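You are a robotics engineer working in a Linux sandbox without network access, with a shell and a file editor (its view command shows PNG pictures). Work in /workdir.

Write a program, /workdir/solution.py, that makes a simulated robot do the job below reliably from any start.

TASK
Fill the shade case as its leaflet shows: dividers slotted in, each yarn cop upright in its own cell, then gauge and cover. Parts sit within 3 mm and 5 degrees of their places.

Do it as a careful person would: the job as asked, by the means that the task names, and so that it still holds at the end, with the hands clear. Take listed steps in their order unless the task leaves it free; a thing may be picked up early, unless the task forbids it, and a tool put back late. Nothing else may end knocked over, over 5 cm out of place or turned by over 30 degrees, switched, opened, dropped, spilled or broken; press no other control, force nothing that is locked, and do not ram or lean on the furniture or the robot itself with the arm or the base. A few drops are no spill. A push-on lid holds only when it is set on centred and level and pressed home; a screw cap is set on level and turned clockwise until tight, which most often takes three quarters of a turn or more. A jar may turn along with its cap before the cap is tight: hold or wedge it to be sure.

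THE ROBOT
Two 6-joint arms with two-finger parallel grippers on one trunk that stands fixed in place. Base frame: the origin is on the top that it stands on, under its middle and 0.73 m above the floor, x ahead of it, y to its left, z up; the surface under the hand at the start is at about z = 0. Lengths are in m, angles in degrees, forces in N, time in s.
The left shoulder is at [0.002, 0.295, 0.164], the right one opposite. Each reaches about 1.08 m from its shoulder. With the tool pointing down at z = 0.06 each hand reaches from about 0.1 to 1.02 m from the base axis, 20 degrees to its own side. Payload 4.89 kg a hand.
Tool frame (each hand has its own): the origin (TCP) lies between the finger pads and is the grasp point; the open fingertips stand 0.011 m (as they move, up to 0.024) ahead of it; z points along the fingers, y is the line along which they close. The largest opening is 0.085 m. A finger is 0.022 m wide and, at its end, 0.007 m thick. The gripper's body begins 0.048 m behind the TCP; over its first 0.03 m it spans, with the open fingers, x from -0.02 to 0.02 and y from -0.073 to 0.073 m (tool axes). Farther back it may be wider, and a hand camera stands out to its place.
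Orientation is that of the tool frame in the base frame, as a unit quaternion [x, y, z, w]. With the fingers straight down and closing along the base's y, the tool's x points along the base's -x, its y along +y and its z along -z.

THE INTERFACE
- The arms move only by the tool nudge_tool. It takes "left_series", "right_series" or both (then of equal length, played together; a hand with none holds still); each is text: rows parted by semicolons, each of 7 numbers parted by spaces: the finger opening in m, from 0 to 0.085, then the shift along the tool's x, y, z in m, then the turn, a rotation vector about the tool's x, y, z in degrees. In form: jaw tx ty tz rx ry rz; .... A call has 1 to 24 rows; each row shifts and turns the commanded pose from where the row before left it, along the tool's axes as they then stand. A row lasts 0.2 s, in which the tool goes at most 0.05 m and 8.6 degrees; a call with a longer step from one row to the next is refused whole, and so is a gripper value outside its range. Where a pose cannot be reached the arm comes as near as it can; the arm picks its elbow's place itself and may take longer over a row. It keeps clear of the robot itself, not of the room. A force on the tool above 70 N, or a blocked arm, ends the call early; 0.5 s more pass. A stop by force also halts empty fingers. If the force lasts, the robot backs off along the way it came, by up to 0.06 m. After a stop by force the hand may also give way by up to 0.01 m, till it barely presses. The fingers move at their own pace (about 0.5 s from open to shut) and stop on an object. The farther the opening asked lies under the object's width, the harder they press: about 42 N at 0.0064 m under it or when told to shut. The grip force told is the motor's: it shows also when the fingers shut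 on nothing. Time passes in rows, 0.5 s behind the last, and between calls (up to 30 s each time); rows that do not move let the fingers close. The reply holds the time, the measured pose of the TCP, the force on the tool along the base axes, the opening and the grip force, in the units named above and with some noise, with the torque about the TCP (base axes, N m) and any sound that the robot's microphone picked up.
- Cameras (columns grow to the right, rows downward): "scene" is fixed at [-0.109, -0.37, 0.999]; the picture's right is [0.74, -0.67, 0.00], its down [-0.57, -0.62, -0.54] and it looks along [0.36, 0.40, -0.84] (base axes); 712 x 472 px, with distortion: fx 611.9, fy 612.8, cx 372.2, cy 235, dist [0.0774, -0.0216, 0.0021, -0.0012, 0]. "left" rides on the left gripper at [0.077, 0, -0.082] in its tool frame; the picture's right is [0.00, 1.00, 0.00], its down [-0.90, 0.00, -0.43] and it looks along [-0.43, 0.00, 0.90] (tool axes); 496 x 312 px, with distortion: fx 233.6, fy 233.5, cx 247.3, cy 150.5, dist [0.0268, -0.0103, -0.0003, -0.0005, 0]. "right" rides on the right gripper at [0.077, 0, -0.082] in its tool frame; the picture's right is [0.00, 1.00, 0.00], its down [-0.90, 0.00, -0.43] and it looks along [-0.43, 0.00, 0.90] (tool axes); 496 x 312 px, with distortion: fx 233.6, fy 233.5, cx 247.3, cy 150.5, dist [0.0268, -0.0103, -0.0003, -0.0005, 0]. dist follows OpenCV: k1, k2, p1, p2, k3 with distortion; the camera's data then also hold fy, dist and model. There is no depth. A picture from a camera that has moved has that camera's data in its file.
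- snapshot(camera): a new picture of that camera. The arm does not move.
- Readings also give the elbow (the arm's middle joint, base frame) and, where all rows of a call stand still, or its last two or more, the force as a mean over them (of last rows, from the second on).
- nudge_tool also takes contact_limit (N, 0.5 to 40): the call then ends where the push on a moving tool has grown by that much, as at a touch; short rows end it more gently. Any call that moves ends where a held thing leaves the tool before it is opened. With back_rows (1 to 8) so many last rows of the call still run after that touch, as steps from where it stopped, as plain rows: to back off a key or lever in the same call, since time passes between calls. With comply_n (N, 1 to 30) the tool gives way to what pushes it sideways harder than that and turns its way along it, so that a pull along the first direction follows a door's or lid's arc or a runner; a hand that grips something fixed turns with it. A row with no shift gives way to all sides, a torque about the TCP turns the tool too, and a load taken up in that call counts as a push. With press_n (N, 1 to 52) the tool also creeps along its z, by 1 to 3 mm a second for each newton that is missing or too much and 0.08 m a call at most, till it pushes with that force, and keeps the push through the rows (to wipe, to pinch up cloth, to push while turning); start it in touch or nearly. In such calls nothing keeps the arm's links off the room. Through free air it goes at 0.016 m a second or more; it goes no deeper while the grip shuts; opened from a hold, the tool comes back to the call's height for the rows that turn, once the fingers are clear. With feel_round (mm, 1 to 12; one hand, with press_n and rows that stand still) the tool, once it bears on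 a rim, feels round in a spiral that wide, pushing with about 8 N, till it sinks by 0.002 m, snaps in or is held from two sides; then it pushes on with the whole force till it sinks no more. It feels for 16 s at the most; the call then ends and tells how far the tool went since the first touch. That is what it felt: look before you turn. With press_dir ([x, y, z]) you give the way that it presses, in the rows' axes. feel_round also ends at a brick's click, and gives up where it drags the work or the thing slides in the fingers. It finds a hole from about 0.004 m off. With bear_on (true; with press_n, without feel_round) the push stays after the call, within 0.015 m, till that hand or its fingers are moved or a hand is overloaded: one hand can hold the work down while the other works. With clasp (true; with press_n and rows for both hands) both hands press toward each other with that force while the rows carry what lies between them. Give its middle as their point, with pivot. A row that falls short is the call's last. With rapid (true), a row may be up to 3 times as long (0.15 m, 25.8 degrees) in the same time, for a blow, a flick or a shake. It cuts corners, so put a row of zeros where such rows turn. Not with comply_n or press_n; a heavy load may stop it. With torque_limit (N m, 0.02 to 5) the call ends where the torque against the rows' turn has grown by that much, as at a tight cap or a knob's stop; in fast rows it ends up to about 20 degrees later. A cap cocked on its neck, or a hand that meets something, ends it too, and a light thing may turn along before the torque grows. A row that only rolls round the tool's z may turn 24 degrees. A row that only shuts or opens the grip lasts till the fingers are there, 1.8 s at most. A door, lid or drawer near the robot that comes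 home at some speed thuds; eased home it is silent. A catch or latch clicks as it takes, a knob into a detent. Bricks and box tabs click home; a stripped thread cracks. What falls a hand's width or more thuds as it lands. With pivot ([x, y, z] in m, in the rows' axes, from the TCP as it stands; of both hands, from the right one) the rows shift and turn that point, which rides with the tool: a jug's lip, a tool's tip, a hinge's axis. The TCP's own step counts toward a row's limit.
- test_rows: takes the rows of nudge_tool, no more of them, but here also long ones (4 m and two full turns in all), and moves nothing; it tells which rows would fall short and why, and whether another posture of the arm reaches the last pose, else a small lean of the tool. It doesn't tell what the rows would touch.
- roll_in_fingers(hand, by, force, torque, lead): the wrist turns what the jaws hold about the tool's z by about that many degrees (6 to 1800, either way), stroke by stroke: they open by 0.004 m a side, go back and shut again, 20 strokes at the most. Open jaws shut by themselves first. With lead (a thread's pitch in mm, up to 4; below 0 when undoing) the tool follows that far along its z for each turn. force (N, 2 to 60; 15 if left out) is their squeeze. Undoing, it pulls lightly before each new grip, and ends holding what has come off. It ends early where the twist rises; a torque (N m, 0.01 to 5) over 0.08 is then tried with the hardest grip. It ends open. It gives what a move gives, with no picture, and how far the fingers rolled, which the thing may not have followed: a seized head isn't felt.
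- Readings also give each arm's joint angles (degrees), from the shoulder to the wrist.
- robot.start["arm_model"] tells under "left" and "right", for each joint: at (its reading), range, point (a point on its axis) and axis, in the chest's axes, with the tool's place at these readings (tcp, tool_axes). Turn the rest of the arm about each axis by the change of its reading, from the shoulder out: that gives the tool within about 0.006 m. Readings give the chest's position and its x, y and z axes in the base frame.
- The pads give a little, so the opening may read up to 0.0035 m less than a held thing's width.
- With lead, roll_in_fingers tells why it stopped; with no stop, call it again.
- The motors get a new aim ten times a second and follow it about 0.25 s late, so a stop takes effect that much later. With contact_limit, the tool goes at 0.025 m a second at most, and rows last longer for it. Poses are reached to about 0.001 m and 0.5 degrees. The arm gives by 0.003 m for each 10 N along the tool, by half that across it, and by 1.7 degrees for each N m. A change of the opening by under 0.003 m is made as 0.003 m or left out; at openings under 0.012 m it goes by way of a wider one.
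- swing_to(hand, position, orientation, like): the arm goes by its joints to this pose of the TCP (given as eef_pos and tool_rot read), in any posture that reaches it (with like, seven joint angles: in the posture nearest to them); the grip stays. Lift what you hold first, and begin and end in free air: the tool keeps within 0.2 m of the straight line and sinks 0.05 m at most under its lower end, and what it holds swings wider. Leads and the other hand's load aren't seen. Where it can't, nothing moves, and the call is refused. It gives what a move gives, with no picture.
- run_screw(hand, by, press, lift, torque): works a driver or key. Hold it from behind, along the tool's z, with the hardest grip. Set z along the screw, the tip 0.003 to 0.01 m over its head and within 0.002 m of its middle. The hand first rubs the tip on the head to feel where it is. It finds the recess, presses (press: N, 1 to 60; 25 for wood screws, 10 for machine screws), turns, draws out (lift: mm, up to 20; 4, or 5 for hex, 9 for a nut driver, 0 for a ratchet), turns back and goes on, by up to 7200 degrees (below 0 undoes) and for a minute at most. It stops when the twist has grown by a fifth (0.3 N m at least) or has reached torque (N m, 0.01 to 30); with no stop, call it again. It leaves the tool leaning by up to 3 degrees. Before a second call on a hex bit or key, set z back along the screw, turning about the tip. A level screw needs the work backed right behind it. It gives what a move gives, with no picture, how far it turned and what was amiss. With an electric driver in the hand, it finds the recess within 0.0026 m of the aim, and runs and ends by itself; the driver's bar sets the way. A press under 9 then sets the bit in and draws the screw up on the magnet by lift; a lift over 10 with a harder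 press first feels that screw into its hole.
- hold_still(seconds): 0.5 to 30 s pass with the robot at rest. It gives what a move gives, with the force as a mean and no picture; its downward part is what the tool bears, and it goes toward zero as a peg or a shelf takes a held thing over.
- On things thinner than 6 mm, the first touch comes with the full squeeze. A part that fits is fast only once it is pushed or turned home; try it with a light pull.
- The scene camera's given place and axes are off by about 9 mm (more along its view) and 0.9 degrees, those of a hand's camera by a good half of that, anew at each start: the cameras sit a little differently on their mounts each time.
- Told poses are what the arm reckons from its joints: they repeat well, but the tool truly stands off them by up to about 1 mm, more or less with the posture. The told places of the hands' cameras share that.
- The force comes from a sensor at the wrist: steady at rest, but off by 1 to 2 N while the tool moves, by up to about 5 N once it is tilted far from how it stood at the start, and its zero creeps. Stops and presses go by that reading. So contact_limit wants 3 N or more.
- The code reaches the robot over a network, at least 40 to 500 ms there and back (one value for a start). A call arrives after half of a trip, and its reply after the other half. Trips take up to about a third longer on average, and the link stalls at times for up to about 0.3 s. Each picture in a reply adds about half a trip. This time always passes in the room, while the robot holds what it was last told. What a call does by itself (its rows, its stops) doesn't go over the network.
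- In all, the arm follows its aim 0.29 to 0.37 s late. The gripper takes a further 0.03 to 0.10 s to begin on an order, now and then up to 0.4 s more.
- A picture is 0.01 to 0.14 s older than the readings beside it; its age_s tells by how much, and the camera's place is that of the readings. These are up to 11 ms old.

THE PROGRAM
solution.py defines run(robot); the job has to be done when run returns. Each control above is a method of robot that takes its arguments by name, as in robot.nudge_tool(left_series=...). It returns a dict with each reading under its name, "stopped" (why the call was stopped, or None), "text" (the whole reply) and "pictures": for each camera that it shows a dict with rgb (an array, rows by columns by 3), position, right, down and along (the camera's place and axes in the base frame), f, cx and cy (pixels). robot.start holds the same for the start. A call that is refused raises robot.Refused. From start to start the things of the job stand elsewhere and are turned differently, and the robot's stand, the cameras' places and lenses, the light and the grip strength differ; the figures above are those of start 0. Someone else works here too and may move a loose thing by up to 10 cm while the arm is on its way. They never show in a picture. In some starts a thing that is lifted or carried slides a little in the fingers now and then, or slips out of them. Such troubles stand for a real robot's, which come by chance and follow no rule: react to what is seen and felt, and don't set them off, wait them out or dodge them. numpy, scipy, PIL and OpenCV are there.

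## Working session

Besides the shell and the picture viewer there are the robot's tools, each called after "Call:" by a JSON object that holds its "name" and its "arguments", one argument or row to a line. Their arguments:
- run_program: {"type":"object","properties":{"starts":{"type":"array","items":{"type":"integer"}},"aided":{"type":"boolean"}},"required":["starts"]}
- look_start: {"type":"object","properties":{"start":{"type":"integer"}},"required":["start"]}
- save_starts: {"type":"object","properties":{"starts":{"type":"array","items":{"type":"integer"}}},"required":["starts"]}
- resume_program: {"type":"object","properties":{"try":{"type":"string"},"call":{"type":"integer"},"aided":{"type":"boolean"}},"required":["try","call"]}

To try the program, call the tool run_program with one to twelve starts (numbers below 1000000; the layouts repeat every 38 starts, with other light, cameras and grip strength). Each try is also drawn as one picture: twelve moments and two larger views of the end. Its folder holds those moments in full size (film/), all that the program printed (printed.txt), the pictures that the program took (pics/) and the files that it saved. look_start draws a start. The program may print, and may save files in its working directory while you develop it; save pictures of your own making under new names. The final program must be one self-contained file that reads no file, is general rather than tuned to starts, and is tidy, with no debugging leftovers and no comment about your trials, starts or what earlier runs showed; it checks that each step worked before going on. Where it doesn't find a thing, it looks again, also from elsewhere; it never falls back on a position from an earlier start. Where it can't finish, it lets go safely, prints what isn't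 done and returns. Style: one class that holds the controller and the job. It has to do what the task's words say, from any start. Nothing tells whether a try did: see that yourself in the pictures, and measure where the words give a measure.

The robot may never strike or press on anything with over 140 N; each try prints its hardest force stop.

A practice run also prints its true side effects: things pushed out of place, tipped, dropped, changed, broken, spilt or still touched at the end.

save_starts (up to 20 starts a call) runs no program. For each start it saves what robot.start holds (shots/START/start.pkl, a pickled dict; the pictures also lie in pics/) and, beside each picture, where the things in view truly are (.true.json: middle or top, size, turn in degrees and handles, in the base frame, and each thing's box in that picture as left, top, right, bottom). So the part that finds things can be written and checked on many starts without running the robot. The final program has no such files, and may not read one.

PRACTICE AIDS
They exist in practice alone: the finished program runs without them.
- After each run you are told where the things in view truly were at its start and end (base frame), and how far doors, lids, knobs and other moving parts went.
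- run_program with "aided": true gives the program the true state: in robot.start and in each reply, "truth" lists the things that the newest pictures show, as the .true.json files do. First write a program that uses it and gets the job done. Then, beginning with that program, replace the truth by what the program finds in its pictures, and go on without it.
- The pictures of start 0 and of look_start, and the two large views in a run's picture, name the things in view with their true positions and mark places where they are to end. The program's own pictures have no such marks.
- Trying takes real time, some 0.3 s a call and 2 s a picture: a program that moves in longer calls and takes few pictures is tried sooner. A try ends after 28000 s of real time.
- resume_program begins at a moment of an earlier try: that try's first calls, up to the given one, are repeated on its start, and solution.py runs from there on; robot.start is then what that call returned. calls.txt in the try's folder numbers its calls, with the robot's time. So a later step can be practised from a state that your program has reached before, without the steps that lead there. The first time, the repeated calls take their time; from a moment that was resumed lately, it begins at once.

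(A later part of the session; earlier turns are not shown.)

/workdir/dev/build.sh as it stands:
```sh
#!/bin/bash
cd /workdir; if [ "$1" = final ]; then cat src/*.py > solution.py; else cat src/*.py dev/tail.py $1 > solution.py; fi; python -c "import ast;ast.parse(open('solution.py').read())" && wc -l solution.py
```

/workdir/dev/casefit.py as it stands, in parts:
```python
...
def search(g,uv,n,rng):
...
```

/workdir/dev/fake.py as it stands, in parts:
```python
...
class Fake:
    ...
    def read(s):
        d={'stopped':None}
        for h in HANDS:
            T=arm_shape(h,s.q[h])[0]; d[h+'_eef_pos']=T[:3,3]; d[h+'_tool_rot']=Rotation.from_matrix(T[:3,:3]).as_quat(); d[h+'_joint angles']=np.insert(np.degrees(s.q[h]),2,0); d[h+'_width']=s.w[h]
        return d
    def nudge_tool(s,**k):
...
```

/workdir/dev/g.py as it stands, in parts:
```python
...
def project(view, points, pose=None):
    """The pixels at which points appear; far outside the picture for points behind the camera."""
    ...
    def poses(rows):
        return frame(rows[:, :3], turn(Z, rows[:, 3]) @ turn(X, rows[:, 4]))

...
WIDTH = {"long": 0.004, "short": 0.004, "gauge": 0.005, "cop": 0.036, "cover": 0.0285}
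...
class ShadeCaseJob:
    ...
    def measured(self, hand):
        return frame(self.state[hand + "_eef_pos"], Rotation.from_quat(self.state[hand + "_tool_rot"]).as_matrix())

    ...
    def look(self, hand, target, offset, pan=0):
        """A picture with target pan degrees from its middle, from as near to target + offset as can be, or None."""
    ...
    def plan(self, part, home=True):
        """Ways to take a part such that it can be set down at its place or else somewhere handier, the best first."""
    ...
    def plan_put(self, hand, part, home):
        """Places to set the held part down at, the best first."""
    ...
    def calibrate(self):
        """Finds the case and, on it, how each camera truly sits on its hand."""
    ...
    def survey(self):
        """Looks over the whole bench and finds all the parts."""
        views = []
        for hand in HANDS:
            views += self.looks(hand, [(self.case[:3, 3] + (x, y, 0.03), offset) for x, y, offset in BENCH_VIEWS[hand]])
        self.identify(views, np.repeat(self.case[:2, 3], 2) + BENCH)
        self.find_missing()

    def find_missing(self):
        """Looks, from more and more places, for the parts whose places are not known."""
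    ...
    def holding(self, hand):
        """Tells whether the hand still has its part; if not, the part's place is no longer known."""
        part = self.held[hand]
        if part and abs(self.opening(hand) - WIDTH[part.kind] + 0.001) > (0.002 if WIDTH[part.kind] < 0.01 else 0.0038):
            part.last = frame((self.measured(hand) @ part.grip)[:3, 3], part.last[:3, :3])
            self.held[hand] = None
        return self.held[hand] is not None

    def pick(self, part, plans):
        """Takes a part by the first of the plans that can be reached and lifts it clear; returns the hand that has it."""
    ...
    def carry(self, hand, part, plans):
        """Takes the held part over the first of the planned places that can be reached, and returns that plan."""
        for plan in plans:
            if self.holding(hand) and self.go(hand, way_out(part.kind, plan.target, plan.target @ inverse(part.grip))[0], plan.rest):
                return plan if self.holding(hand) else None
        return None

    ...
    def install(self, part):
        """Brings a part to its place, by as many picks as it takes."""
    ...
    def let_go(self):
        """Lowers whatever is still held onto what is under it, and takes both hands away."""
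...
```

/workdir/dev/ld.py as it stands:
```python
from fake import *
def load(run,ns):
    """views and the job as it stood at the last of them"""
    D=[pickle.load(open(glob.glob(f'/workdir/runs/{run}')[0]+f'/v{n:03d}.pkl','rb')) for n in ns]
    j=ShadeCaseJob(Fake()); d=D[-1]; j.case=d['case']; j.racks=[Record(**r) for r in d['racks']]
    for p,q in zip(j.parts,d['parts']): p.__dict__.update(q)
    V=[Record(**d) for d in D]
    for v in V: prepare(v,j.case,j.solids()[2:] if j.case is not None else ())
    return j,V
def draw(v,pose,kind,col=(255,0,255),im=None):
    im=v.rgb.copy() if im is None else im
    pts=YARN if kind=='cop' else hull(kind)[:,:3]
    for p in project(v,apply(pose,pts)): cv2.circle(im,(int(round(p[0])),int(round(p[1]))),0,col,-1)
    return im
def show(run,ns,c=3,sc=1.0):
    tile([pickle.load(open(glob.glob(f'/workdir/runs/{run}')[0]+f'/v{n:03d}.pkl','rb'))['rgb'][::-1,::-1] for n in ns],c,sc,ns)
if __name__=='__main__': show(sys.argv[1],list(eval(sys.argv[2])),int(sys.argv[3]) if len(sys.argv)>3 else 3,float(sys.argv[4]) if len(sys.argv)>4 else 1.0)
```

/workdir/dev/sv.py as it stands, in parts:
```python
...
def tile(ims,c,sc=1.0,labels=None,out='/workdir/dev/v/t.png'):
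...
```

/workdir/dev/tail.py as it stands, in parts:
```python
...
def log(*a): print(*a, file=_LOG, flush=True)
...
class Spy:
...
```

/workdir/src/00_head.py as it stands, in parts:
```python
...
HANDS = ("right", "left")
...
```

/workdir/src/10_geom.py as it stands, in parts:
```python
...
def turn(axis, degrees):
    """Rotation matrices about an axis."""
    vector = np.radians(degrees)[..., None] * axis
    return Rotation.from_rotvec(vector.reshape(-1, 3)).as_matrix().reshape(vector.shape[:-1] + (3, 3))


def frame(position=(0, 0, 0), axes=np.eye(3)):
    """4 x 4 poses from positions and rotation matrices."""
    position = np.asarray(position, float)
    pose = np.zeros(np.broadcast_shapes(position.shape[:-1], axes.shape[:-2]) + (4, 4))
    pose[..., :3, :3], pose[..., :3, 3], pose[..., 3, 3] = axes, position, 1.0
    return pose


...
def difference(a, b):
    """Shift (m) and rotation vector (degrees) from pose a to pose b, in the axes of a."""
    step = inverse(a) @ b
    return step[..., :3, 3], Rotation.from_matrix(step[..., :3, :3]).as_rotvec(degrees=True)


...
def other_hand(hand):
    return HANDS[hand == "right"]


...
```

Call:
{"name": "run_program", "arguments": {
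  "starts": [0,2,5,6,9,12,14,18,20,22,25,30],
  "aided": true
}}

```text
start 0: the program ran to its end; ended at 268 s after 133 calls; force stops 0; side effects: none; picture: runs/025_start0/film.png
truly, at the start (base frame, m): long divider middle [0.225, 0.37, 0.026], turned -90.0 degrees; long divider middle [0.275, 0.37, 0.026], turned -90.0 degrees; short divider middle [0.42, -0.07, 0.026], turned 0.0 degrees; short divider middle [0.42, -0.11, 0.026], turned 0.0 degrees; short divider middle [0.42, -0.15, 0.026], turned 0.0 degrees; red yarn cop middle [0.402, -0.405, 0.018], turned -1.0 degrees; pink yarn cop middle [0.202, -0.013, 0.044], turned 88.0 degrees; orange yarn cop middle [0.491, -0.263, 0.044], turned -149.0 degrees; yellow yarn cop middle [0.434, -0.221, 0.044], turned -90.0 degrees; green yarn cop middle [0.28, -0.339, 0.044], turned 48.0 degrees; teal yarn cop middle [0.375, -0.276, 0.044], turned -100.0 degrees; blue yarn cop middle [0.296, -0.084, 0.044], turned 159.0 degrees; purple yarn cop middle [0.229, -0.272, 0.044], turned 177.0 degrees; white yarn cop middle [0.524, 0.003, 0.044], turned 31.0 degrees; grey yarn cop middle [0.298, -0.157, 0.044], turned -118.0 degrees; brown yarn cop middle [0.498, -0.203, 0.044], turned -12.0 degrees
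truly, at the end (base frame, m): long divider middle [0.319, 0.094, 0.036], turned -85.0 degrees; long divider middle [0.38, 0.089, 0.032], turned -90.0 degrees; short divider middle [0.42, -0.07, 0.026], turned 0.0 degrees; short divider middle [0.42, -0.11, 0.026], turned 0.0 degrees; short divider middle [0.42, -0.15, 0.026], turned 0.0 degrees; red yarn cop middle [0.402, -0.405, 0.018], turned -1.0 degrees; pink yarn cop middle [0.202, -0.013, 0.044], turned 88.0 degrees; orange yarn cop middle [0.491, -0.263, 0.044], turned -148.0 degrees; yellow yarn cop middle [0.434, -0.221, 0.044], turned -90.0 degrees; green yarn cop middle [0.28, -0.339, 0.044], turned 48.0 degrees; teal yarn cop middle [0.375, -0.276, 0.044], turned -100.0 degrees; blue yarn cop middle [0.296, -0.084, 0.044], turned 160.0 degrees; purple yarn cop middle [0.229, -0.272, 0.044], turned 177.0 degrees; white yarn cop middle [0.524, 0.003, 0.044], turned 31.0 degrees; grey yarn cop middle [0.298, -0.157, 0.044], turned -118.0 degrees; brown yarn cop middle [0.498, -0.203, 0.044], turned -12.0 degrees

start 2: the program ran to its end; ended at 171 s after 78 calls; force stops 0; side effects: none; picture: runs/025_start2/film.png
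truly, at the start (base frame, m): long divider middle [0.225, 0.32, 0.026], turned -90.0 degrees; long divider middle [0.275, 0.32, 0.026], turned -90.0 degrees; short divider middle [0.42, -0.12, 0.026], turned 0.0 degrees; short divider middle [0.42, -0.16, 0.026], turned 0.0 degrees; short divider middle [0.42, -0.2, 0.026], turned 0.0 degrees; red yarn cop middle [0.493, -0.072, 0.044], turned 53.0 degrees; pink yarn cop middle [0.415, -0.253, 0.044], turned -74.0 degrees; orange yarn cop middle [0.195, -0.352, 0.044], turned -169.0 degrees; yellow yarn cop middle [0.443, -0.446, 0.018], turned -3.0 degrees; green yarn cop middle [0.274, -0.258, 0.044], turned -61.0 degrees; teal yarn cop middle [0.505, -0.366, 0.044], turned -175.0 degrees; blue yarn cop middle [0.354, -0.277, 0.044], turned 109.0 degrees; purple yarn cop middle [0.124, -0.018, 0.018], turned 91.0 degrees; white yarn cop middle [0.227, -0.125, 0.044], turned 161.0 degrees; grey yarn cop middle [0.207, 0.127, 0.044], turned 106.0 degrees; brown yarn cop middle [0.492, -0.26, 0.044], turned -23.0 degrees
truly, at the end (base frame, m): long divider middle [0.303, 0.265, 0.011], turned -87.0 degrees; long divider middle [0.275, 0.32, 0.026], turned -90.0 degrees; short divider middle [0.42, -0.12, 0.026], turned 0.0 degrees; short divider middle [0.42, -0.16, 0.026], turned 0.0 degrees; short divider middle [0.42, -0.2, 0.026], turned 0.0 degrees; red yarn cop middle [0.493, -0.072, 0.044], turned 53.0 degrees; pink yarn cop middle [0.415, -0.253, 0.044], turned -74.0 degrees; orange yarn cop middle [0.195, -0.352, 0.044], turned -169.0 degrees; yellow yarn cop middle [0.443, -0.446, 0.018], turned -3.0 degrees; green yarn cop middle [0.274, -0.258, 0.044], turned -61.0 degrees; teal yarn cop middle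 [0.505, -0.366, 0.044], turned -175.0 degrees; blue yarn cop middle [0.354, -0.277, 0.044], turned 109.0 degrees; purple yarn cop middle [0.124, -0.018, 0.018], turned 91.0 degrees; white yarn cop middle [0.227, -0.125, 0.044], turned 161.0 degrees; grey yarn cop middle [0.207, 0.127, 0.044], turned 106.0 degrees; brown yarn cop middle [0.492, -0.26, 0.044], turned -23.0 degrees

start 5: the program ran to its end; ended at 278 s after 134 calls; force stops 0; side effects: none; picture: runs/025_start5/film.png
truly, at the start (base frame, m): long divider middle [0.176, 0.27, 0.026], turned -90.0 degrees; long divider middle [0.226, 0.27, 0.026], turned -90.0 degrees; short divider middle [0.371, -0.17, 0.026], turned 0.0 degrees; short divider middle [0.371, -0.21, 0.026], turned 0.0 degrees; short divider middle [0.371, -0.25, 0.026], turned 0.0 degrees; red yarn cop middle [0.422, -0.495, 0.018], turned -2.0 degrees; pink yarn cop middle [0.142, 0.032, 0.044], turned 47.0 degrees; orange yarn cop middle [0.249, -0.253, 0.044], turned -90.0 degrees; yellow yarn cop middle [0.464, -0.101, 0.044], turned 157.0 degrees; green yarn cop middle [0.075, -0.195, 0.018], turned 93.0 degrees; teal yarn cop middle [0.173, -0.395, 0.044], turned 32.0 degrees; blue yarn cop middle [0.168, -0.032, 0.044], turned 177.0 degrees; purple yarn cop middle [0.479, -0.287, 0.044], turned 104.0 degrees; white yarn cop middle [0.376, -0.408, 0.044], turned -104.0 degrees; grey yarn cop middle [0.193, -0.207, 0.044], turned -52.0 degrees; brown yarn cop middle [0.163, -0.126, 0.044], turned 89.0 degrees
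truly, at the end (base frame, m): long divider middle [0.204, 0.237, 0.024], turned -90.0 degrees; long divider middle [0.331, -0.011, 0.032], turned -90.0 degrees; short divider middle [0.371, -0.17, 0.026], turned 0.0 degrees; short divider middle [0.371, -0.21, 0.026], turned 0.0 degrees; short divider middle [0.371, -0.25, 0.026], turned 0.0 degrees; red yarn cop middle [0.422, -0.495, 0.018], turned -2.0 degrees; pink yarn cop middle [0.142, 0.032, 0.044], turned 47.0 degrees; blue yarn cop middle [0.168, -0.032, 0.044], turned 177.0 degrees; purple yarn cop middle [0.479, -0.287, 0.044], turned 104.0 degrees; brown yarn cop middle [0.163, -0.126, 0.044], turned 89.0 degrees; brass wraps gauge middle [0.281, 0.29, 0.032], turned -90.0 degrees; clear case cover middle [0.421, 0.265, 0.062], turned -90.0 degrees; beige work board middle [0.426, -0.01, 0.011], turned -90.0 degrees; shade case middle [0.298, -0.01, 0.029], turned -90.0 degrees; shade case leaflet middle [0.617, -0.01, 0.142], turned -90.0 degrees

start 6: the program ran to its end; ended at 404 s after 174 calls; force stops 0; side effects: none; picture: runs/025_start6/film.png
truly, at the start (base frame, m): long divider middle [0.225, 0.32, 0.026], turned -90.0 degrees; long divider middle [0.275, 0.32, 0.026], turned -90.0 degrees; short divider middle [0.42, -0.12, 0.026], turned 0.0 degrees; short divider middle [0.42, -0.16, 0.026], turned 0.0 degrees; short divider middle [0.42, -0.2, 0.026], turned 0.0 degrees; red yarn cop middle [0.407, -0.388, 0.044], turned -89.0 degrees; pink yarn cop middle [0.243, -0.188, 0.044], turned 62.0 degrees; orange yarn cop middle [0.132, 0.043, 0.018], turned 88.0 degrees; yellow yarn cop middle [0.534, -0.026, 0.044], turned -176.0 degrees; green yarn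 cop middle [0.164, -0.371, 0.038], turned 99.0 degrees; teal yarn cop middle [0.527, -0.152, 0.044], turned -4.0 degrees; blue yarn cop middle [0.2, -0.05, 0.044], turned -40.0 degrees; purple yarn cop middle [0.523, -0.288, 0.044], turned -154.0 degrees; white yarn cop middle [0.204, -0.126, 0.044], turned 147.0 degrees; grey yarn cop middle [0.411, -0.236, 0.044], turned 170.0 degrees; brown yarn cop middle [0.525, -0.352, 0.044], turned 105.0 degrees
truly, at the end (base frame, m): long divider middle [0.251, 0.287, 0.024], turned -90.0 degrees; long divider middle [0.38, 0.04, 0.032], turned -90.0 degrees; short divider middle [0.42, -0.12, 0.026], turned 0.0 degrees; short divider middle [0.42, -0.16, 0.026], turned 0.0 degrees; short divider middle [0.42, -0.2, 0.026], turned 0.0 degrees; orange yarn cop middle [0.132, 0.043, 0.018], turned 88.0 degrees; yellow yarn cop middle [0.534, -0.026, 0.044], turned -176.0 degrees; green yarn cop middle [0.164, -0.371, 0.038], turned 99.0 degrees; blue yarn cop middle [0.2, -0.05, 0.044], turned -40.0 degrees; purple yarn cop middle [0.523, -0.288, 0.044], turned -154.0 degrees; white yarn cop middle [0.204, -0.126, 0.044], turned 147.0 degrees; grey yarn cop middle [0.411, -0.236, 0.044], turned 170.0 degrees; brown yarn cop middle [0.525, -0.352, 0.044], turned 105.0 degrees; brass wraps gauge middle [0.33, 0.34, 0.032], turned -90.0 degrees; clear case cover middle [0.47, 0.315, 0.062], turned -90.0 degrees; beige work board middle [0.475, 0.04, 0.011], turned -90.0 degrees

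start 9: the program ran to its end; ended at 204 s after 79 calls; force stops 0; side effects: none; picture: runs/025_start9/film.png
truly, at the start (base frame, m): long divider middle [0.225, 0.32, 0.026], turned -90.0 degrees; long divider middle [0.275, 0.32, 0.026], turned -90.0 degrees; short divider middle [0.42, -0.12, 0.026], turned 0.0 degrees; short divider middle [0.42, -0.16, 0.026], turned 0.0 degrees; short divider middle [0.42, -0.2, 0.026], turned 0.0 degrees; red yarn cop middle [0.214, -0.199, 0.044], turned -171.0 degrees; pink yarn cop middle [0.131, 0.024, 0.018], turned 92.0 degrees; orange yarn cop middle [0.288, -0.106, 0.044], turned -2.0 degrees; yellow yarn cop middle [0.4, -0.444, 0.018], turned 1.0 degrees; green yarn cop middle [0.47, -0.276, 0.044], turned 0.0 degrees; teal yarn cop middle [0.409, -0.28, 0.044], turned 24.0 degrees; blue yarn cop middle [0.128, -0.067, 0.018], turned 94.0 degrees; purple yarn cop middle [0.525, -0.375, 0.044], turned 66.0 degrees; white yarn cop middle [0.434, -0.339, 0.044], turned -90.0 degrees; grey yarn cop middle [0.52, -0.076, 0.044], turned 28.0 degrees; brown yarn cop middle [0.337, -0.35, 0.044], turned -78.0 degrees
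truly, at the end (base frame, m): long divider middle [0.225, 0.32, 0.026], turned -90.0 degrees; long divider middle [0.3, 0.287, 0.024], turned -90.0 degrees; short divider middle [0.42, -0.12, 0.026], turned 0.0 degrees; short divider middle [0.42, -0.16, 0.026], turned 0.0 degrees; short divider middle [0.42, -0.2, 0.026], turned 0.0 degrees; red yarn cop middle [0.214, -0.199, 0.044], turned -171.0 degrees; pink yarn cop middle [0.131, 0.024, 0.018], turned 92.0 degrees; orange yarn cop middle [0.288, -0.106, 0.044], turned -2.0 degrees; yellow yarn cop middle [0.4, -0.444, 0.018], turned 1.0 degrees; green yarn cop middle [0.47, -0.276, 0.044], turned 0.0 degrees; teal yarn cop middle [0.409, -0.28, 0.044], turned 23.0 degrees; blue yarn cop middle [0.128, -0.067, 0.018], turned 94.0 degrees; purple yarn cop middle [0.525, -0.375, 0.044], turned 66.0 degrees; white yarn cop middle [0.434, -0.339, 0.044], turned -90.0 degrees; grey yarn cop middle [0.52, -0.076, 0.044], turned 28.0 degrees; brown yarn cop middle [0.337, -0.35, 0.044], turned -78.0 degrees

start 12: the program ran to its end; ended at 180 s after 79 calls; force stops 0; side effects: none; picture: runs/025_start12/film.png
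truly, at the start (base frame, m): long divider middle [0.225, 0.32, 0.026], turned -90.0 degrees; long divider middle [0.275, 0.32, 0.026], turned -90.0 degrees; short divider middle [0.42, -0.12, 0.026], turned 0.0 degrees; short divider middle [0.42, -0.16, 0.026], turned 0.0 degrees; short divider middle [0.42, -0.2, 0.026], turned 0.0 degrees; red yarn cop middle [0.535, -0.237, 0.044], turned -168.0 degrees; orange yarn cop middle [0.488, -0.022, 0.044], turned -122.0 degrees; yellow yarn cop middle [0.304, -0.139, 0.044], turned 150.0 degrees; green yarn cop middle [0.519, -0.346, 0.044], turned -73.0 degrees; teal yarn cop middle [0.424, -0.277, 0.044], turned 26.0 degrees; blue yarn cop middle [0.21, -0.276, 0.044], turned -93.0 degrees; purple yarn cop middle [0.298, -0.271, 0.044], turned -90.0 degrees; white yarn cop middle [0.216, -0.449, 0.018], turned -176.0 degrees; grey yarn cop middle [0.422, -0.449, 0.018], turned -1.0 degrees; brown yarn cop middle [0.366, -0.389, 0.044], turned 170.0 degrees; brass wraps gauge middle [0.33, 0.34, 0.032], turned -90.0 degrees
truly, at the end (base frame, m): long divider middle [0.225, 0.32, 0.026], turned -90.0 degrees; long divider middle [0.343, 0.222, 0.046], turned -91.0 degrees; short divider middle [0.42, -0.12, 0.026], turned 0.0 degrees; pink yarn cop middle [0.23, -0.135, 0.044], turned -90.0 degrees; orange yarn cop middle [0.508, 0.073, 0.044], turned -121.0 degrees; teal yarn cop middle [0.424, -0.277, 0.044], turned 26.0 degrees; blue yarn cop middle [0.21, -0.276, 0.044], turned -93.0 degrees; purple yarn cop middle [0.298, -0.271, 0.044], turned -90.0 degrees; grey yarn cop middle [0.422, -0.449, 0.018], turned -1.0 degrees; brown yarn cop middle [0.366, -0.389, 0.044], turned 170.0 degrees; black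 yarn cop middle [0.187, -0.047, 0.044], turned -125.0 degrees; brass wraps gauge middle [0.33, 0.34, 0.032], turned -90.0 degrees; clear case cover middle [0.47, 0.315, 0.062], turned -90.0 degrees; beige work board middle [0.475, 0.04, 0.011], turned -90.0 degrees; shade case middle [0.347, 0.04, 0.029], turned -90.0 degrees; shade case leaflet middle [0.666, 0.04, 0.142], turned -90.0 degrees

start 14: the program ran to its end; ended at 191 s after 79 calls; force stops 0; side effects: none; picture: runs/025_start14/film.png
truly, at the start (base frame, m): long divider middle [0.225, 0.32, 0.026], turned -90.0 degrees; long divider middle [0.275, 0.32, 0.026], turned -90.0 degrees; short divider middle [0.42, -0.12, 0.026], turned 0.0 degrees; short divider middle [0.42, -0.16, 0.026], turned 0.0 degrees; short divider middle [0.42, -0.2, 0.026], turned 0.0 degrees; red yarn cop middle [0.41, -0.242, 0.044], turned 94.0 degrees; pink yarn cop middle [0.126, -0.261, 0.018], turned 87.0 degrees; orange yarn cop middle [0.301, -0.144, 0.044], turned -31.0 degrees; yellow yarn cop middle [0.469, -0.28, 0.044], turned -11.0 degrees; green yarn cop middle [0.235, -0.369, 0.044], turned -150.0 degrees; teal yarn cop middle [0.502, -0.441, 0.018], turned 178.0 degrees; blue yarn cop middle [0.248, -0.216, 0.044], turned 82.0 degrees; purple yarn cop middle [0.368, -0.447, 0.018], turned 1.0 degrees; white yarn cop middle [0.485, -0.046, 0.044], turned -78.0 degrees; grey yarn cop middle [0.188, -0.072, 0.044], turned -123.0 degrees; brown yarn cop middle [0.301, -0.448, 0.018], turned -177.0 degrees
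truly, at the end (base frame, m): long divider middle [0.326, 0.201, 0.049], turned -90.0 degrees; long divider middle [0.275, 0.32, 0.026], turned -90.0 degrees; short divider middle [0.42, -0.12, 0.026], turned 0.0 degrees; short divider middle [0.42, -0.16, 0.026], turned 0.0 degrees; short divider middle [0.42, -0.2, 0.026], turned 0.0 degrees; red yarn cop middle [0.41, -0.242, 0.044], turned 94.0 degrees; pink yarn cop middle [0.126, -0.261, 0.018], turned 87.0 degrees; orange yarn cop middle [0.301, -0.144, 0.044], turned -32.0 degrees; yellow yarn cop middle [0.469, -0.28, 0.044], turned -11.0 degrees; green yarn cop middle [0.235, -0.369, 0.044], turned -150.0 degrees; teal yarn cop middle [0.502, -0.441, 0.018], turned 178.0 degrees; blue yarn cop middle [0.248, -0.216, 0.044], turned 82.0 degrees; purple yarn cop middle [0.368, -0.447, 0.018], turned 1.0 degrees; white yarn cop middle [0.485, -0.046, 0.044], turned -78.0 degrees; grey yarn cop middle [0.188, -0.072, 0.044], turned -123.0 degrees; brown yarn cop middle [0.301, -0.448, 0.018], turned -177.0 degrees

start 18: the program ran to its end; ended at 178 s after 80 calls; force stops 0; side effects: none; picture: runs/025_start18/film.png
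truly, at the start (base frame, m): long divider middle [0.225, 0.32, 0.026], turned -90.0 degrees; long divider middle [0.275, 0.32, 0.026], turned -90.0 degrees; short divider middle [0.42, -0.12, 0.026], turned 0.0 degrees; short divider middle [0.42, -0.16, 0.026], turned 0.0 degrees; short divider middle [0.42, -0.2, 0.026], turned 0.0 degrees; red yarn cop middle [0.512, -0.265, 0.044], turned -133.0 degrees; pink yarn cop middle [0.186, -0.305, 0.044], turned 92.0 degrees; orange yarn cop middle [0.302, -0.336, 0.044], turned 95.0 degrees; yellow yarn cop middle [0.392, -0.298, 0.044], turned 57.0 degrees; green yarn cop middle [0.286, -0.125, 0.044], turned -160.0 degrees; teal yarn cop middle [0.47, -0.449, 0.018], turned 3.0 degrees; blue yarn cop middle [0.229, -0.248, 0.044], turned 151.0 degrees; purple yarn cop middle [0.297, -0.195, 0.044], turned 113.0 degrees; white yarn cop middle [0.403, -0.446, 0.018], turned -3.0 degrees; grey yarn cop middle [0.198, 0.076, 0.044], turned -136.0 degrees; brown yarn cop middle [0.502, -0.33, 0.044], turned 144.0 degrees
truly, at the end (base frame, m): long divider middle [0.225, 0.32, 0.026], turned -90.0 degrees; long divider middle [0.323, 0.252, 0.035], turned -90.0 degrees; short divider middle [0.42, -0.12, 0.026], turned 0.0 degrees; short divider middle [0.42, -0.16, 0.026], turned 0.0 degrees; short divider middle [0.42, -0.2, 0.026], turned 0.0 degrees; red yarn cop middle [0.512, -0.265, 0.044], turned -133.0 degrees; pink yarn cop middle [0.186, -0.305, 0.044], turned 92.0 degrees; orange yarn cop middle [0.302, -0.336, 0.044], turned 95.0 degrees; yellow yarn cop middle [0.392, -0.298, 0.044], turned 57.0 degrees; green yarn cop middle [0.286, -0.125, 0.044], turned -160.0 degrees; teal yarn cop middle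 [0.47, -0.449, 0.018], turned 3.0 degrees; blue yarn cop middle [0.229, -0.248, 0.044], turned 151.0 degrees; purple yarn cop middle [0.297, -0.195, 0.044], turned 113.0 degrees; white yarn cop middle [0.403, -0.446, 0.018], turned -3.0 degrees; grey yarn cop middle [0.198, 0.076, 0.044], turned -136.0 degrees; brown yarn cop middle [0.502, -0.33, 0.044], turned 144.0 degrees

start 20: the program ran to its end; ended at 265 s after 127 calls; force stops 0; side effects: none; picture: runs/025_start20/film.png
truly, at the start (base frame, m): long divider middle [0.225, 0.27, 0.026], turned -90.0 degrees; long divider middle [0.275, 0.27, 0.026], turned -90.0 degrees; short divider middle [0.42, -0.17, 0.026], turned 0.0 degrees; short divider middle [0.42, -0.21, 0.026], turned 0.0 degrees; short divider middle [0.42, -0.25, 0.026], turned 0.0 degrees; red yarn cop middle [0.264, -0.34, 0.044], turned 72.0 degrees; pink yarn cop middle [0.134, 0.128, 0.018], turned -88.0 degrees; orange yarn cop middle [0.256, -0.218, 0.044], turned 25.0 degrees; yellow yarn cop middle [0.523, -0.084, 0.044], turned -13.0 degrees; green yarn cop middle [0.244, -0.492, 0.018], turned -180.0 degrees; teal yarn cop middle [0.204, -0.378, 0.044], turned 106.0 degrees; blue yarn cop middle [0.187, 0.028, 0.044], turned -124.0 degrees; purple yarn cop middle [0.193, -0.058, 0.044], turned -113.0 degrees; white yarn cop middle [0.497, -0.42, 0.044], turned -4.0 degrees; grey yarn cop middle [0.404, -0.303, 0.044], turned -104.0 degrees; brown yarn cop middle [0.535, -0.322, 0.044], turned 174.0 degrees
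truly, at the end (base frame, m): long divider middle [0.309, 0.154, 0.049], turned -92.0 degrees; long divider middle [0.38, -0.011, 0.032], turned -90.0 degrees; short divider middle [0.42, -0.17, 0.026], turned 0.0 degrees; short divider middle [0.42, -0.21, 0.026], turned 0.0 degrees; short divider middle [0.42, -0.25, 0.026], turned 0.0 degrees; pink yarn cop middle [0.134, 0.128, 0.018], turned -88.0 degrees; orange yarn cop middle [0.256, -0.218, 0.044], turned 25.0 degrees; yellow yarn cop middle [0.523, -0.084, 0.044], turned -13.0 degrees; green yarn cop middle [0.244, -0.492, 0.018], turned -180.0 degrees; blue yarn cop middle [0.187, 0.028, 0.044], turned -124.0 degrees; purple yarn cop middle [0.193, -0.058, 0.044], turned -113.0 degrees; white yarn cop middle [0.497, -0.42, 0.044], turned -4.0 degrees; grey yarn cop middle [0.404, -0.303, 0.044], turned -104.0 degrees; brown yarn cop middle [0.535, -0.322, 0.044], turned 174.0 degrees; black yarn cop middle [0.126, -0.2, 0.018], turned 87.0 degrees; brass wraps gauge middle [0.33, 0.29, 0.032], turned -90.0 degrees

start 22: the program ran to its end; ended at 171 s after 76 calls; force stops 0; side effects: none; picture: runs/025_start22/film.png
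truly, at the start (base frame, m): long divider middle [0.225, 0.32, 0.026], turned -90.0 degrees; long divider middle [0.275, 0.32, 0.026], turned -90.0 degrees; short divider middle [0.42, -0.12, 0.026], turned 0.0 degrees; short divider middle [0.42, -0.16, 0.026], turned 0.0 degrees; short divider middle [0.42, -0.2, 0.026], turned 0.0 degrees; red yarn cop middle [0.522, -0.281, 0.044], turned 92.0 degrees; pink yarn cop middle [0.202, -0.117, 0.044], turned -146.0 degrees; orange yarn cop middle [0.464, -0.445, 0.018], turned -2.0 degrees; yellow yarn cop middle [0.504, -0.072, 0.044], turned -114.0 degrees; green yarn cop middle [0.302, -0.19, 0.044], turned -117.0 degrees; teal yarn cop middle [0.316, -0.277, 0.044], turned -69.0 degrees; blue yarn cop middle [0.19, -0.025, 0.044], turned 4.0 degrees; purple yarn cop middle [0.125, -0.196, 0.018], turned -94.0 degrees; white yarn cop middle [0.19, -0.361, 0.044], turned 106.0 degrees; grey yarn cop middle [0.252, -0.284, 0.044], turned -36.0 degrees; brown yarn cop middle [0.452, -0.321, 0.044], turned 106.0 degrees
truly, at the end (base frame, m): long divider middle [0.225, 0.32, 0.026], turned -90.0 degrees; long divider middle [0.398, 0.076, 0.039], turned -94.0 degrees; short divider middle [0.42, -0.12, 0.026], turned 0.0 degrees; short divider middle [0.42, -0.16, 0.026], turned 0.0 degrees; short divider middle [0.42, -0.2, 0.026], turned 0.0 degrees; red yarn cop middle [0.522, -0.281, 0.044], turned 92.0 degrees; pink yarn cop middle [0.202, -0.117, 0.044], turned -146.0 degrees; orange yarn cop middle [0.464, -0.445, 0.018], turned -2.0 degrees; green yarn cop middle [0.302, -0.19, 0.044], turned -117.0 degrees; teal yarn cop middle [0.316, -0.277, 0.044], turned -69.0 degrees; blue yarn cop middle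 [0.19, -0.025, 0.044], turned 4.0 degrees; white yarn cop middle [0.19, -0.361, 0.044], turned 106.0 degrees; grey yarn cop middle [0.252, -0.284, 0.044], turned -37.0 degrees; brown yarn cop middle [0.452, -0.321, 0.044], turned 106.0 degrees; black yarn cop middle [0.325, -0.377, 0.044], turned 124.0 degrees; brass wraps gauge middle [0.33, 0.34, 0.032], turned -90.0 degrees

start 25: the program ran to its end; ended at 280 s after 131 calls; force stops 0; side effects: none; picture: runs/025_start25/film.png
truly, at the start (base frame, m): long divider middle [0.225, 0.32, 0.026], turned -90.0 degrees; long divider middle [0.275, 0.32, 0.026], turned -90.0 degrees; short divider middle [0.42, -0.12, 0.026], turned 0.0 degrees; short divider middle [0.42, -0.16, 0.026], turned 0.0 degrees; short divider middle [0.42, -0.2, 0.026], turned 0.0 degrees; red yarn cop middle [0.312, -0.27, 0.044], turned 86.0 degrees; pink yarn cop middle [0.201, -0.019, 0.044], turned -159.0 degrees; orange yarn cop middle [0.378, -0.273, 0.044], turned -38.0 degrees; yellow yarn cop middle [0.45, -0.444, 0.018], turned -178.0 degrees; teal yarn cop middle [0.25, -0.333, 0.044], turned -139.0 degrees; blue yarn cop middle [0.222, -0.447, 0.018], turned 2.0 degrees; purple yarn cop middle [0.37, -0.36, 0.044], turned -155.0 degrees; white yarn cop middle [0.511, -0.359, 0.044], turned 169.0 degrees; grey yarn cop middle [0.508, -0.038, 0.044], turned 131.0 degrees; brown yarn cop middle [0.231, -0.185, 0.044], turned 176.0 degrees; black yarn cop middle [0.546, -0.214, 0.044], turned -140.0 degrees
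truly, at the end (base frame, m): long divider middle [0.38, 0.039, 0.032], turned -90.0 degrees; long divider middle [0.308, 0.248, 0.028], turned -90.0 degrees; short divider middle [0.42, -0.2, 0.026], turned 0.0 degrees; red yarn cop middle [0.312, -0.27, 0.044], turned 86.0 degrees; orange yarn cop middle [0.378, -0.273, 0.044], turned -38.0 degrees; yellow yarn cop middle [0.45, -0.444, 0.018], turned -178.0 degrees; green yarn cop middle [0.129, -0.299, 0.018], turned 93.0 degrees; teal yarn cop middle [0.25, -0.333, 0.044], turned -139.0 degrees; blue yarn cop middle [0.222, -0.447, 0.018], turned 2.0 degrees; purple yarn cop middle [0.37, -0.36, 0.044], turned -155.0 degrees; white yarn cop middle [0.511, -0.359, 0.044], turned 169.0 degrees; black yarn cop middle [0.546, -0.214, 0.044], turned -140.0 degrees; brass wraps gauge middle [0.33, 0.34, 0.032], turned -90.0 degrees; clear case cover middle [0.47, 0.315, 0.062], turned -90.0 degrees; beige work board middle [0.475, 0.04, 0.011], turned -90.0 degrees; shade case middle [0.347, 0.04, 0.029], turned -90.0 degrees

start 30: the program ran to its end; ended at 187 s after 82 calls; force stops 0; side effects: none; picture: runs/025_start30/film.png
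truly, at the start (base frame, m): long divider middle [0.225, 0.37, 0.026], turned -90.0 degrees; long divider middle [0.275, 0.37, 0.026], turned -90.0 degrees; short divider middle [0.42, -0.07, 0.026], turned 0.0 degrees; short divider middle [0.42, -0.11, 0.026], turned 0.0 degrees; short divider middle [0.42, -0.15, 0.026], turned 0.0 degrees; red yarn cop middle [0.436, -0.23, 0.044], turned -55.0 degrees; pink yarn cop middle [0.51, 0.039, 0.044], turned -7.0 degrees; orange yarn cop middle [0.362, -0.204, 0.044], turned -155.0 degrees; yellow yarn cop middle [0.505, -0.39, 0.018], turned 178.0 degrees; green yarn cop middle [0.254, -0.329, 0.044], turned -35.0 degrees; teal yarn cop middle [0.551, -0.196, 0.044], turned -2.0 degrees; blue yarn cop middle [0.134, 0.091, 0.018], turned 92.0 degrees; white yarn cop middle [0.443, -0.322, 0.044], turned -156.0 degrees; brown yarn cop middle [0.374, -0.39, 0.018], turned 1.0 degrees; brass wraps gauge middle [0.33, 0.39, 0.032], turned -90.0 degrees; clear case cover middle [0.474, 0.456, 0.062], turned -107.0 degrees
truly, at the end (base frame, m): long divider middle [0.225, 0.37, 0.026], turned -90.0 degrees; long divider middle [0.343, 0.273, 0.046], turned -90.0 degrees; short divider middle [0.42, -0.07, 0.026], turned 0.0 degrees; short divider middle [0.42, -0.11, 0.026], turned 0.0 degrees; short divider middle [0.42, -0.15, 0.026], turned 0.0 degrees; red yarn cop middle [0.436, -0.23, 0.044], turned -55.0 degrees; pink yarn cop middle [0.51, 0.039, 0.044], turned -7.0 degrees; orange yarn cop middle [0.362, -0.204, 0.044], turned -155.0 degrees; yellow yarn cop middle [0.505, -0.39, 0.018], turned 178.0 degrees; green yarn cop middle [0.254, -0.329, 0.044], turned -35.0 degrees; teal yarn cop middle [0.551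, -0.196, 0.044], turned -2.0 degrees; blue yarn cop middle [0.134, 0.091, 0.018], turned 92.0 degrees; purple yarn cop middle [0.127, -0.13, 0.018], turned 90.0 degrees; white yarn cop middle [0.443, -0.322, 0.044], turned -156.0 degrees; grey yarn cop middle [0.27, -0.084, 0.044], turned -157.0 degrees; brown yarn cop middle [0.374, -0.39, 0.018], turned 1.0 degrees
```

```bash
cd /workdir; tail -12 runs/025_start2/log.txt | cut -c1-200; grep -h -e SAMPLE -e DROPPED runs/025_*/log.txt | tr '\n' ';'
```

```text
[70 153s] PLAN right short divider [ 420.2 -159.9   25.9] ['right home lean0 cost0.1'] cpu0.2
   confirm v28 right short divider True sh1.00/56 moved [-0.1  0.2 -0.1] err[ 0.1  0.3 -0.1] tilt0/0
   pick None None
no pick right short divider
[73 159s] PLAN gauge [329.6 339.8  32.2] ['right home lean0 cost0.5'] cpu0.4
   confirm v29 gauge True sh0.73/75 moved [ 0.4 -0.3  0. ] 
   pick None None
no pick gauge
[76 167s] PLAN cover [470.2 314.3  62.3] ['right home lean0 cost0.3'] cpu0.3
   confirm v30 cover False sh0.23/132 moved [-7.3 -1.2 -0.1] 
   pick None None
no pick cover
[114 231s] DROPPED front long divider 9 9;SAMPLE front long divider 25 30;[58 135s] DROPPED back long divider 4 9;SAMPLE back long divider 22 27;[57 138s] DROPPED back long divider 8 13;SAMPLE back long divider 22 27;[58 131s] DROPPED back long divider 3 9;SAMPLE back long divider 22 27;[57 128s] DROPPED back long divider 3 10;SAMPLE back long divider 22 27;[109 230s] DROPPED front long divider 8 12;SAMPLE front long divider 25 30;[58 137s] DROPPED back long divider 7 9;SAMPLE back long divider 22 27;[110 233s] DROPPED front long divider 3 9;SAMPLE front long divider 25 30;[60 139s] DROPPED back long divider 4 9;SAMPLE back long divider 22 27;[113 233s] DROPPED front long divider 2 9;SAMPLE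 front long divider 25 30;[153 354s] DROPPED front long divider 2 9;SAMPLE front long divider 40 45;[57 147s] DROPPED back long divider 2 9;SAMPLE back long divider 22 27;
```

```bash
cd /workdir/dev; cat > smp.py <<'E'
from ld import *
import re
def samples(pat='02[56]_start*'):
    out=[]
    for d in sorted(glob.glob('/workdir/runs/'+pat),key=lambda f:(f.split('/')[-1][:3],int(f.split('start')[1]))):
        for m in re.finditer(r'SAMPLE (.*) (\d+) (\d+)',open(d+'/log.txt').read()): out.append((d.split('/')[-1],m.group(1),list(range(int(m.group(2)),int(m.group(3))+1))))
    return out
def pk(run,n): return pickle.load(open(f'/workdir/runs/{run}/v{n:03d}.pkl','rb'))
def crop(v,p,r=110,ry=None):
    c=project(v,np.array([p]))[0].astype(int); ry=ry or r; im=np.pad(v.rgb,((400,400),(400,400),(0,0))); c=np.clip(c,0,[495,311])+400
    return im[c[1]-ry:c[1]+ry,c[0]-r:c[0]+r]
if __name__=='__main__':
    ims=[];lab=[]
    for run,name,ns in samples(sys.argv[1]):
        if not re.search(sys.argv[2],name): continue
        D=[pk(run,n) for n in ns]; p=[q for q in D[-1]['parts'] if q['name']==name][0]
        key={'long':'long div','short':'short div'}.get(p['kind'],p['kind'])
        T=[t for d in D for t in d['truth'] if key in t['name'] and not any(q['pose'] is not None and q['kind']==p['kind'] and np.linalg.norm(q['pose'][:3,3]-t['centre'])<.004 for q in D[-1]['parts'])]
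        c=np.array(T[0]['centre']) if T else p['last'][:3,3]*[1,1,0.3]
        print(run,name,T and (T[0]['centre'],T[0]['yaw'],T[0]['tilt']),p['last'][:3,3])
        for d in D[:int(sys.argv[3])]: ims.append(crop(Record(**d),c)); lab.append(run[9:]+name[:3])
    tile(ims,6,1.15,lab)
E
python smp.py '025_*' long 2
```

```text
025_start0 front long divider ([0.319, 0.094, 0.036], -85.0, 91) [0.33 0.09 0.12]
025_start2 back long divider ([0.303, 0.265, 0.011], -87.0, 90) [0.3  0.23 0.13]
025_start5 front long divider ([0.204, 0.237, 0.024], -90.0, 0) [0.23 0.2  0.13]
025_start6 front long divider ([0.251, 0.287, 0.024], -90.0, 0) [0.27 0.25 0.13]
025_start9 back long divider ([0.3, 0.287, 0.024], -90.0, 0) [0.32 0.25 0.13]
025_start12 back long divider ([0.343, 0.222, 0.046], -91.0, 13) [0.36 0.17 0.13]
025_start14 back long divider ([0.326, 0.201, 0.049], -90.0, 15) [0.35 0.16 0.14]
025_start18 back long divider ([0.323, 0.252, 0.035], -90.0, 2) [0.34 0.21 0.13]
025_start20 front long divider ([0.309, 0.154, 0.049], -92.0, 15) [0.32 0.08 0.14]
025_start22 back long divider ([0.398, 0.076, 0.039], -94.0, 91) [0.38 0.05 0.12]
025_start25 front long divider ([0.308, 0.248, 0.028], -90.0, 2) [0.32 0.21 0.13]
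025_start30 back long divider ([0.343, 0.273, 0.046], -90.0, 13) [0.36 0.22 0.13]
```

View /workdir/dev/v/t.png

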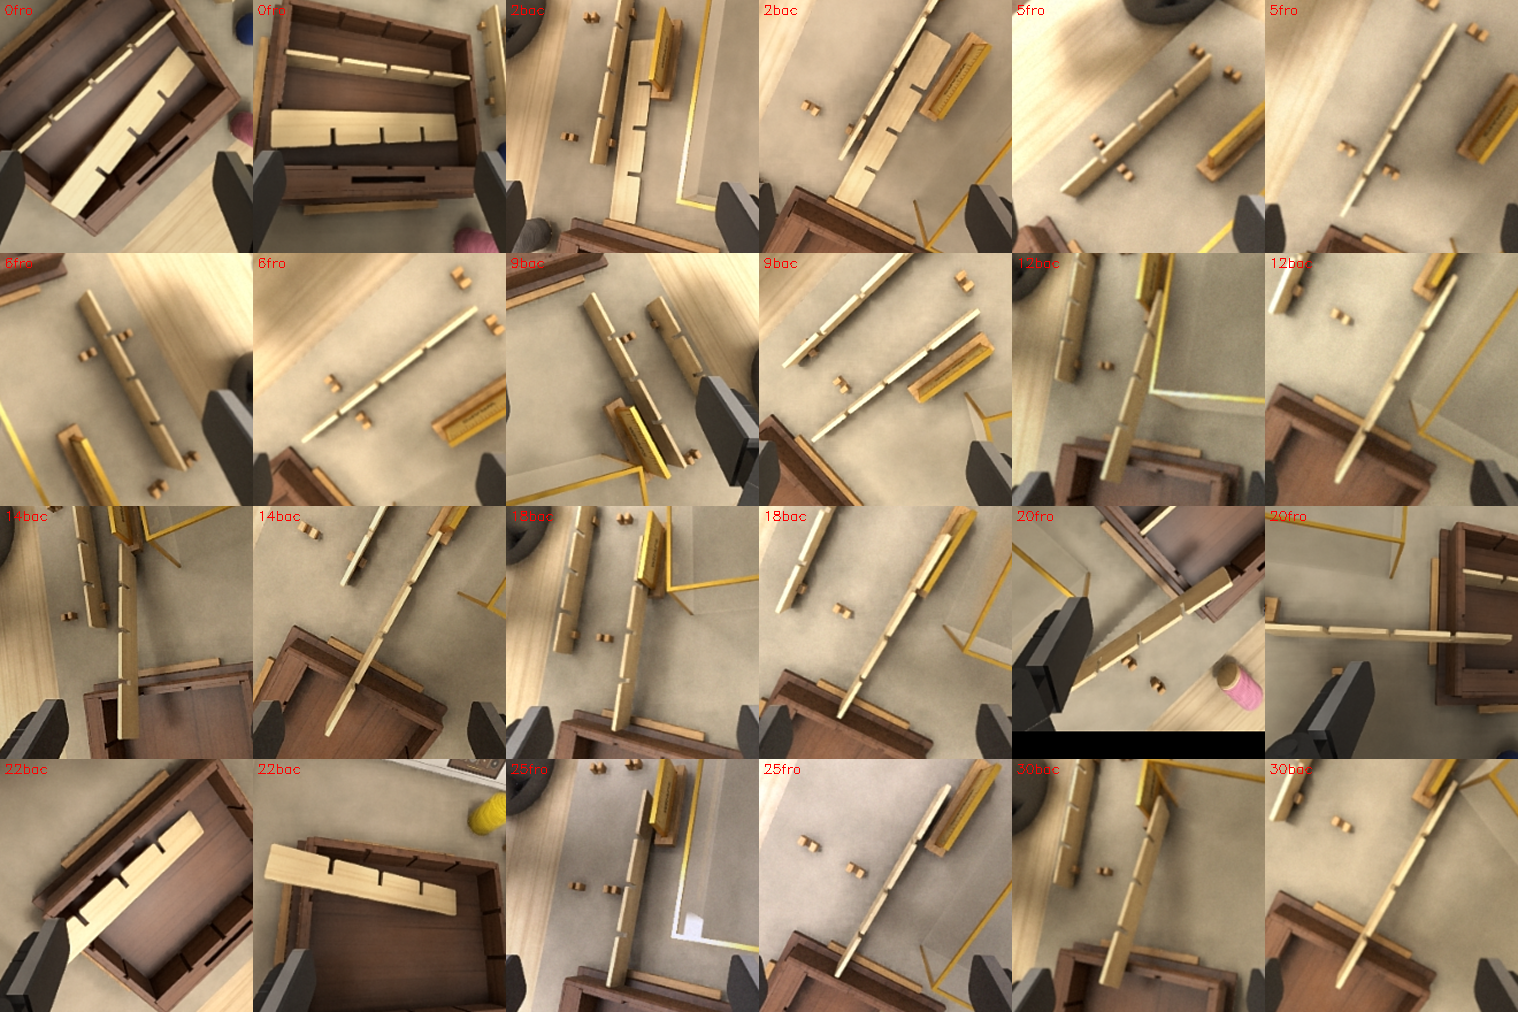

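```bash
cd /workdir/dev; cat > x_drop.py <<'E'


class Drop(Dev):
    armed = ()
    def send(s, hand, poses, still=0, **o):
        import sys
        p = s.held[hand]
        if p and p.name in s.armed and sys._getframe(1).f_code.co_name == 'travel' and len(poses) > 3:
            s.armed = [n for n in s.armed if n != p.name]
            k = min(s.luck.integers(1, len(poses)), 21); rows = poses[:k + 3]
            steps = np.hstack(difference(np.concatenate([s.aim[hand][None], rows[:-1]]), rows))
            text = "; ".join(" ".join(f"{v:.6f}" for v in (s.jaw[hand] if i < k else WIDTH[p.kind] + 0.012, *step)) for i, step in enumerate(steps))
            s.state = s.robot.nudge_tool(**{hand + "_series": text}); s.aim[hand] = s.measured(hand); s.rest[hand] = None
            super().send(hand, s.aim[hand][None], 2)
            log(s.T(), 'DROPPED', p.name, k, len(poses)); return False
        return super().send(hand, poses, still, **o)
def dropper(robot):
    j = Drop(Spy(robot)); j.luck = np.random.default_rng(int(robot.start['pictures']['scene']['rgb'].sum()) if 'scene' in robot.start['pictures'] else 1); return j
E
cat > /tmp/x3.py <<'E'
def run(robot):
    j = dropper(robot)
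    try:
        j.calibrate(); j.survey()
        first = 2 + j.luck.integers(0, 3)
        for p in j.parts[:first]: j.install(p)
        for part in (j.parts[-2], j.parts[first], j.parts[-1]):
            j.armed = [part.name]; j.find_missing()
            hand = j.pick(part, j.plan(part))
            if not hand: log('no pick', part.name); continue
            j.carry(hand, part, j.plan_put(hand, part, True))
            if j.holding(hand): log('not dropped'); j.let_go(); continue
            n = j.nview
            for attempt in range(2):
                for number in range(3):
                    spot = part.last[:3, 3] * [1, 1, 0] + j.random.normal(0, 0.015 * attempt, 3) * [1, 1, 0] + 0.03 * Z
                    offset = turn(Z, 120 * number + 70 * attempt) @ (0.11, 0, 0.25 + 0.02 * attempt + 0.08 * (part.kind == 'cover'))
                    nearer = HANDS[int(spot[1] > 0.15)]
                    j.look(nearer, spot, offset) or j.look(other_hand(nearer), spot, offset)
            log('SAMPLE', part.name, n + 1, j.nview); part.pose = frame((0.5, 0, -0.5))
    except Exception: log(traceback.format_exc())
E
cat x_drop.py /tmp/x3.py > /tmp/x.py; ./build.sh /tmp/x.py
```

```text
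1895 solution.py
```

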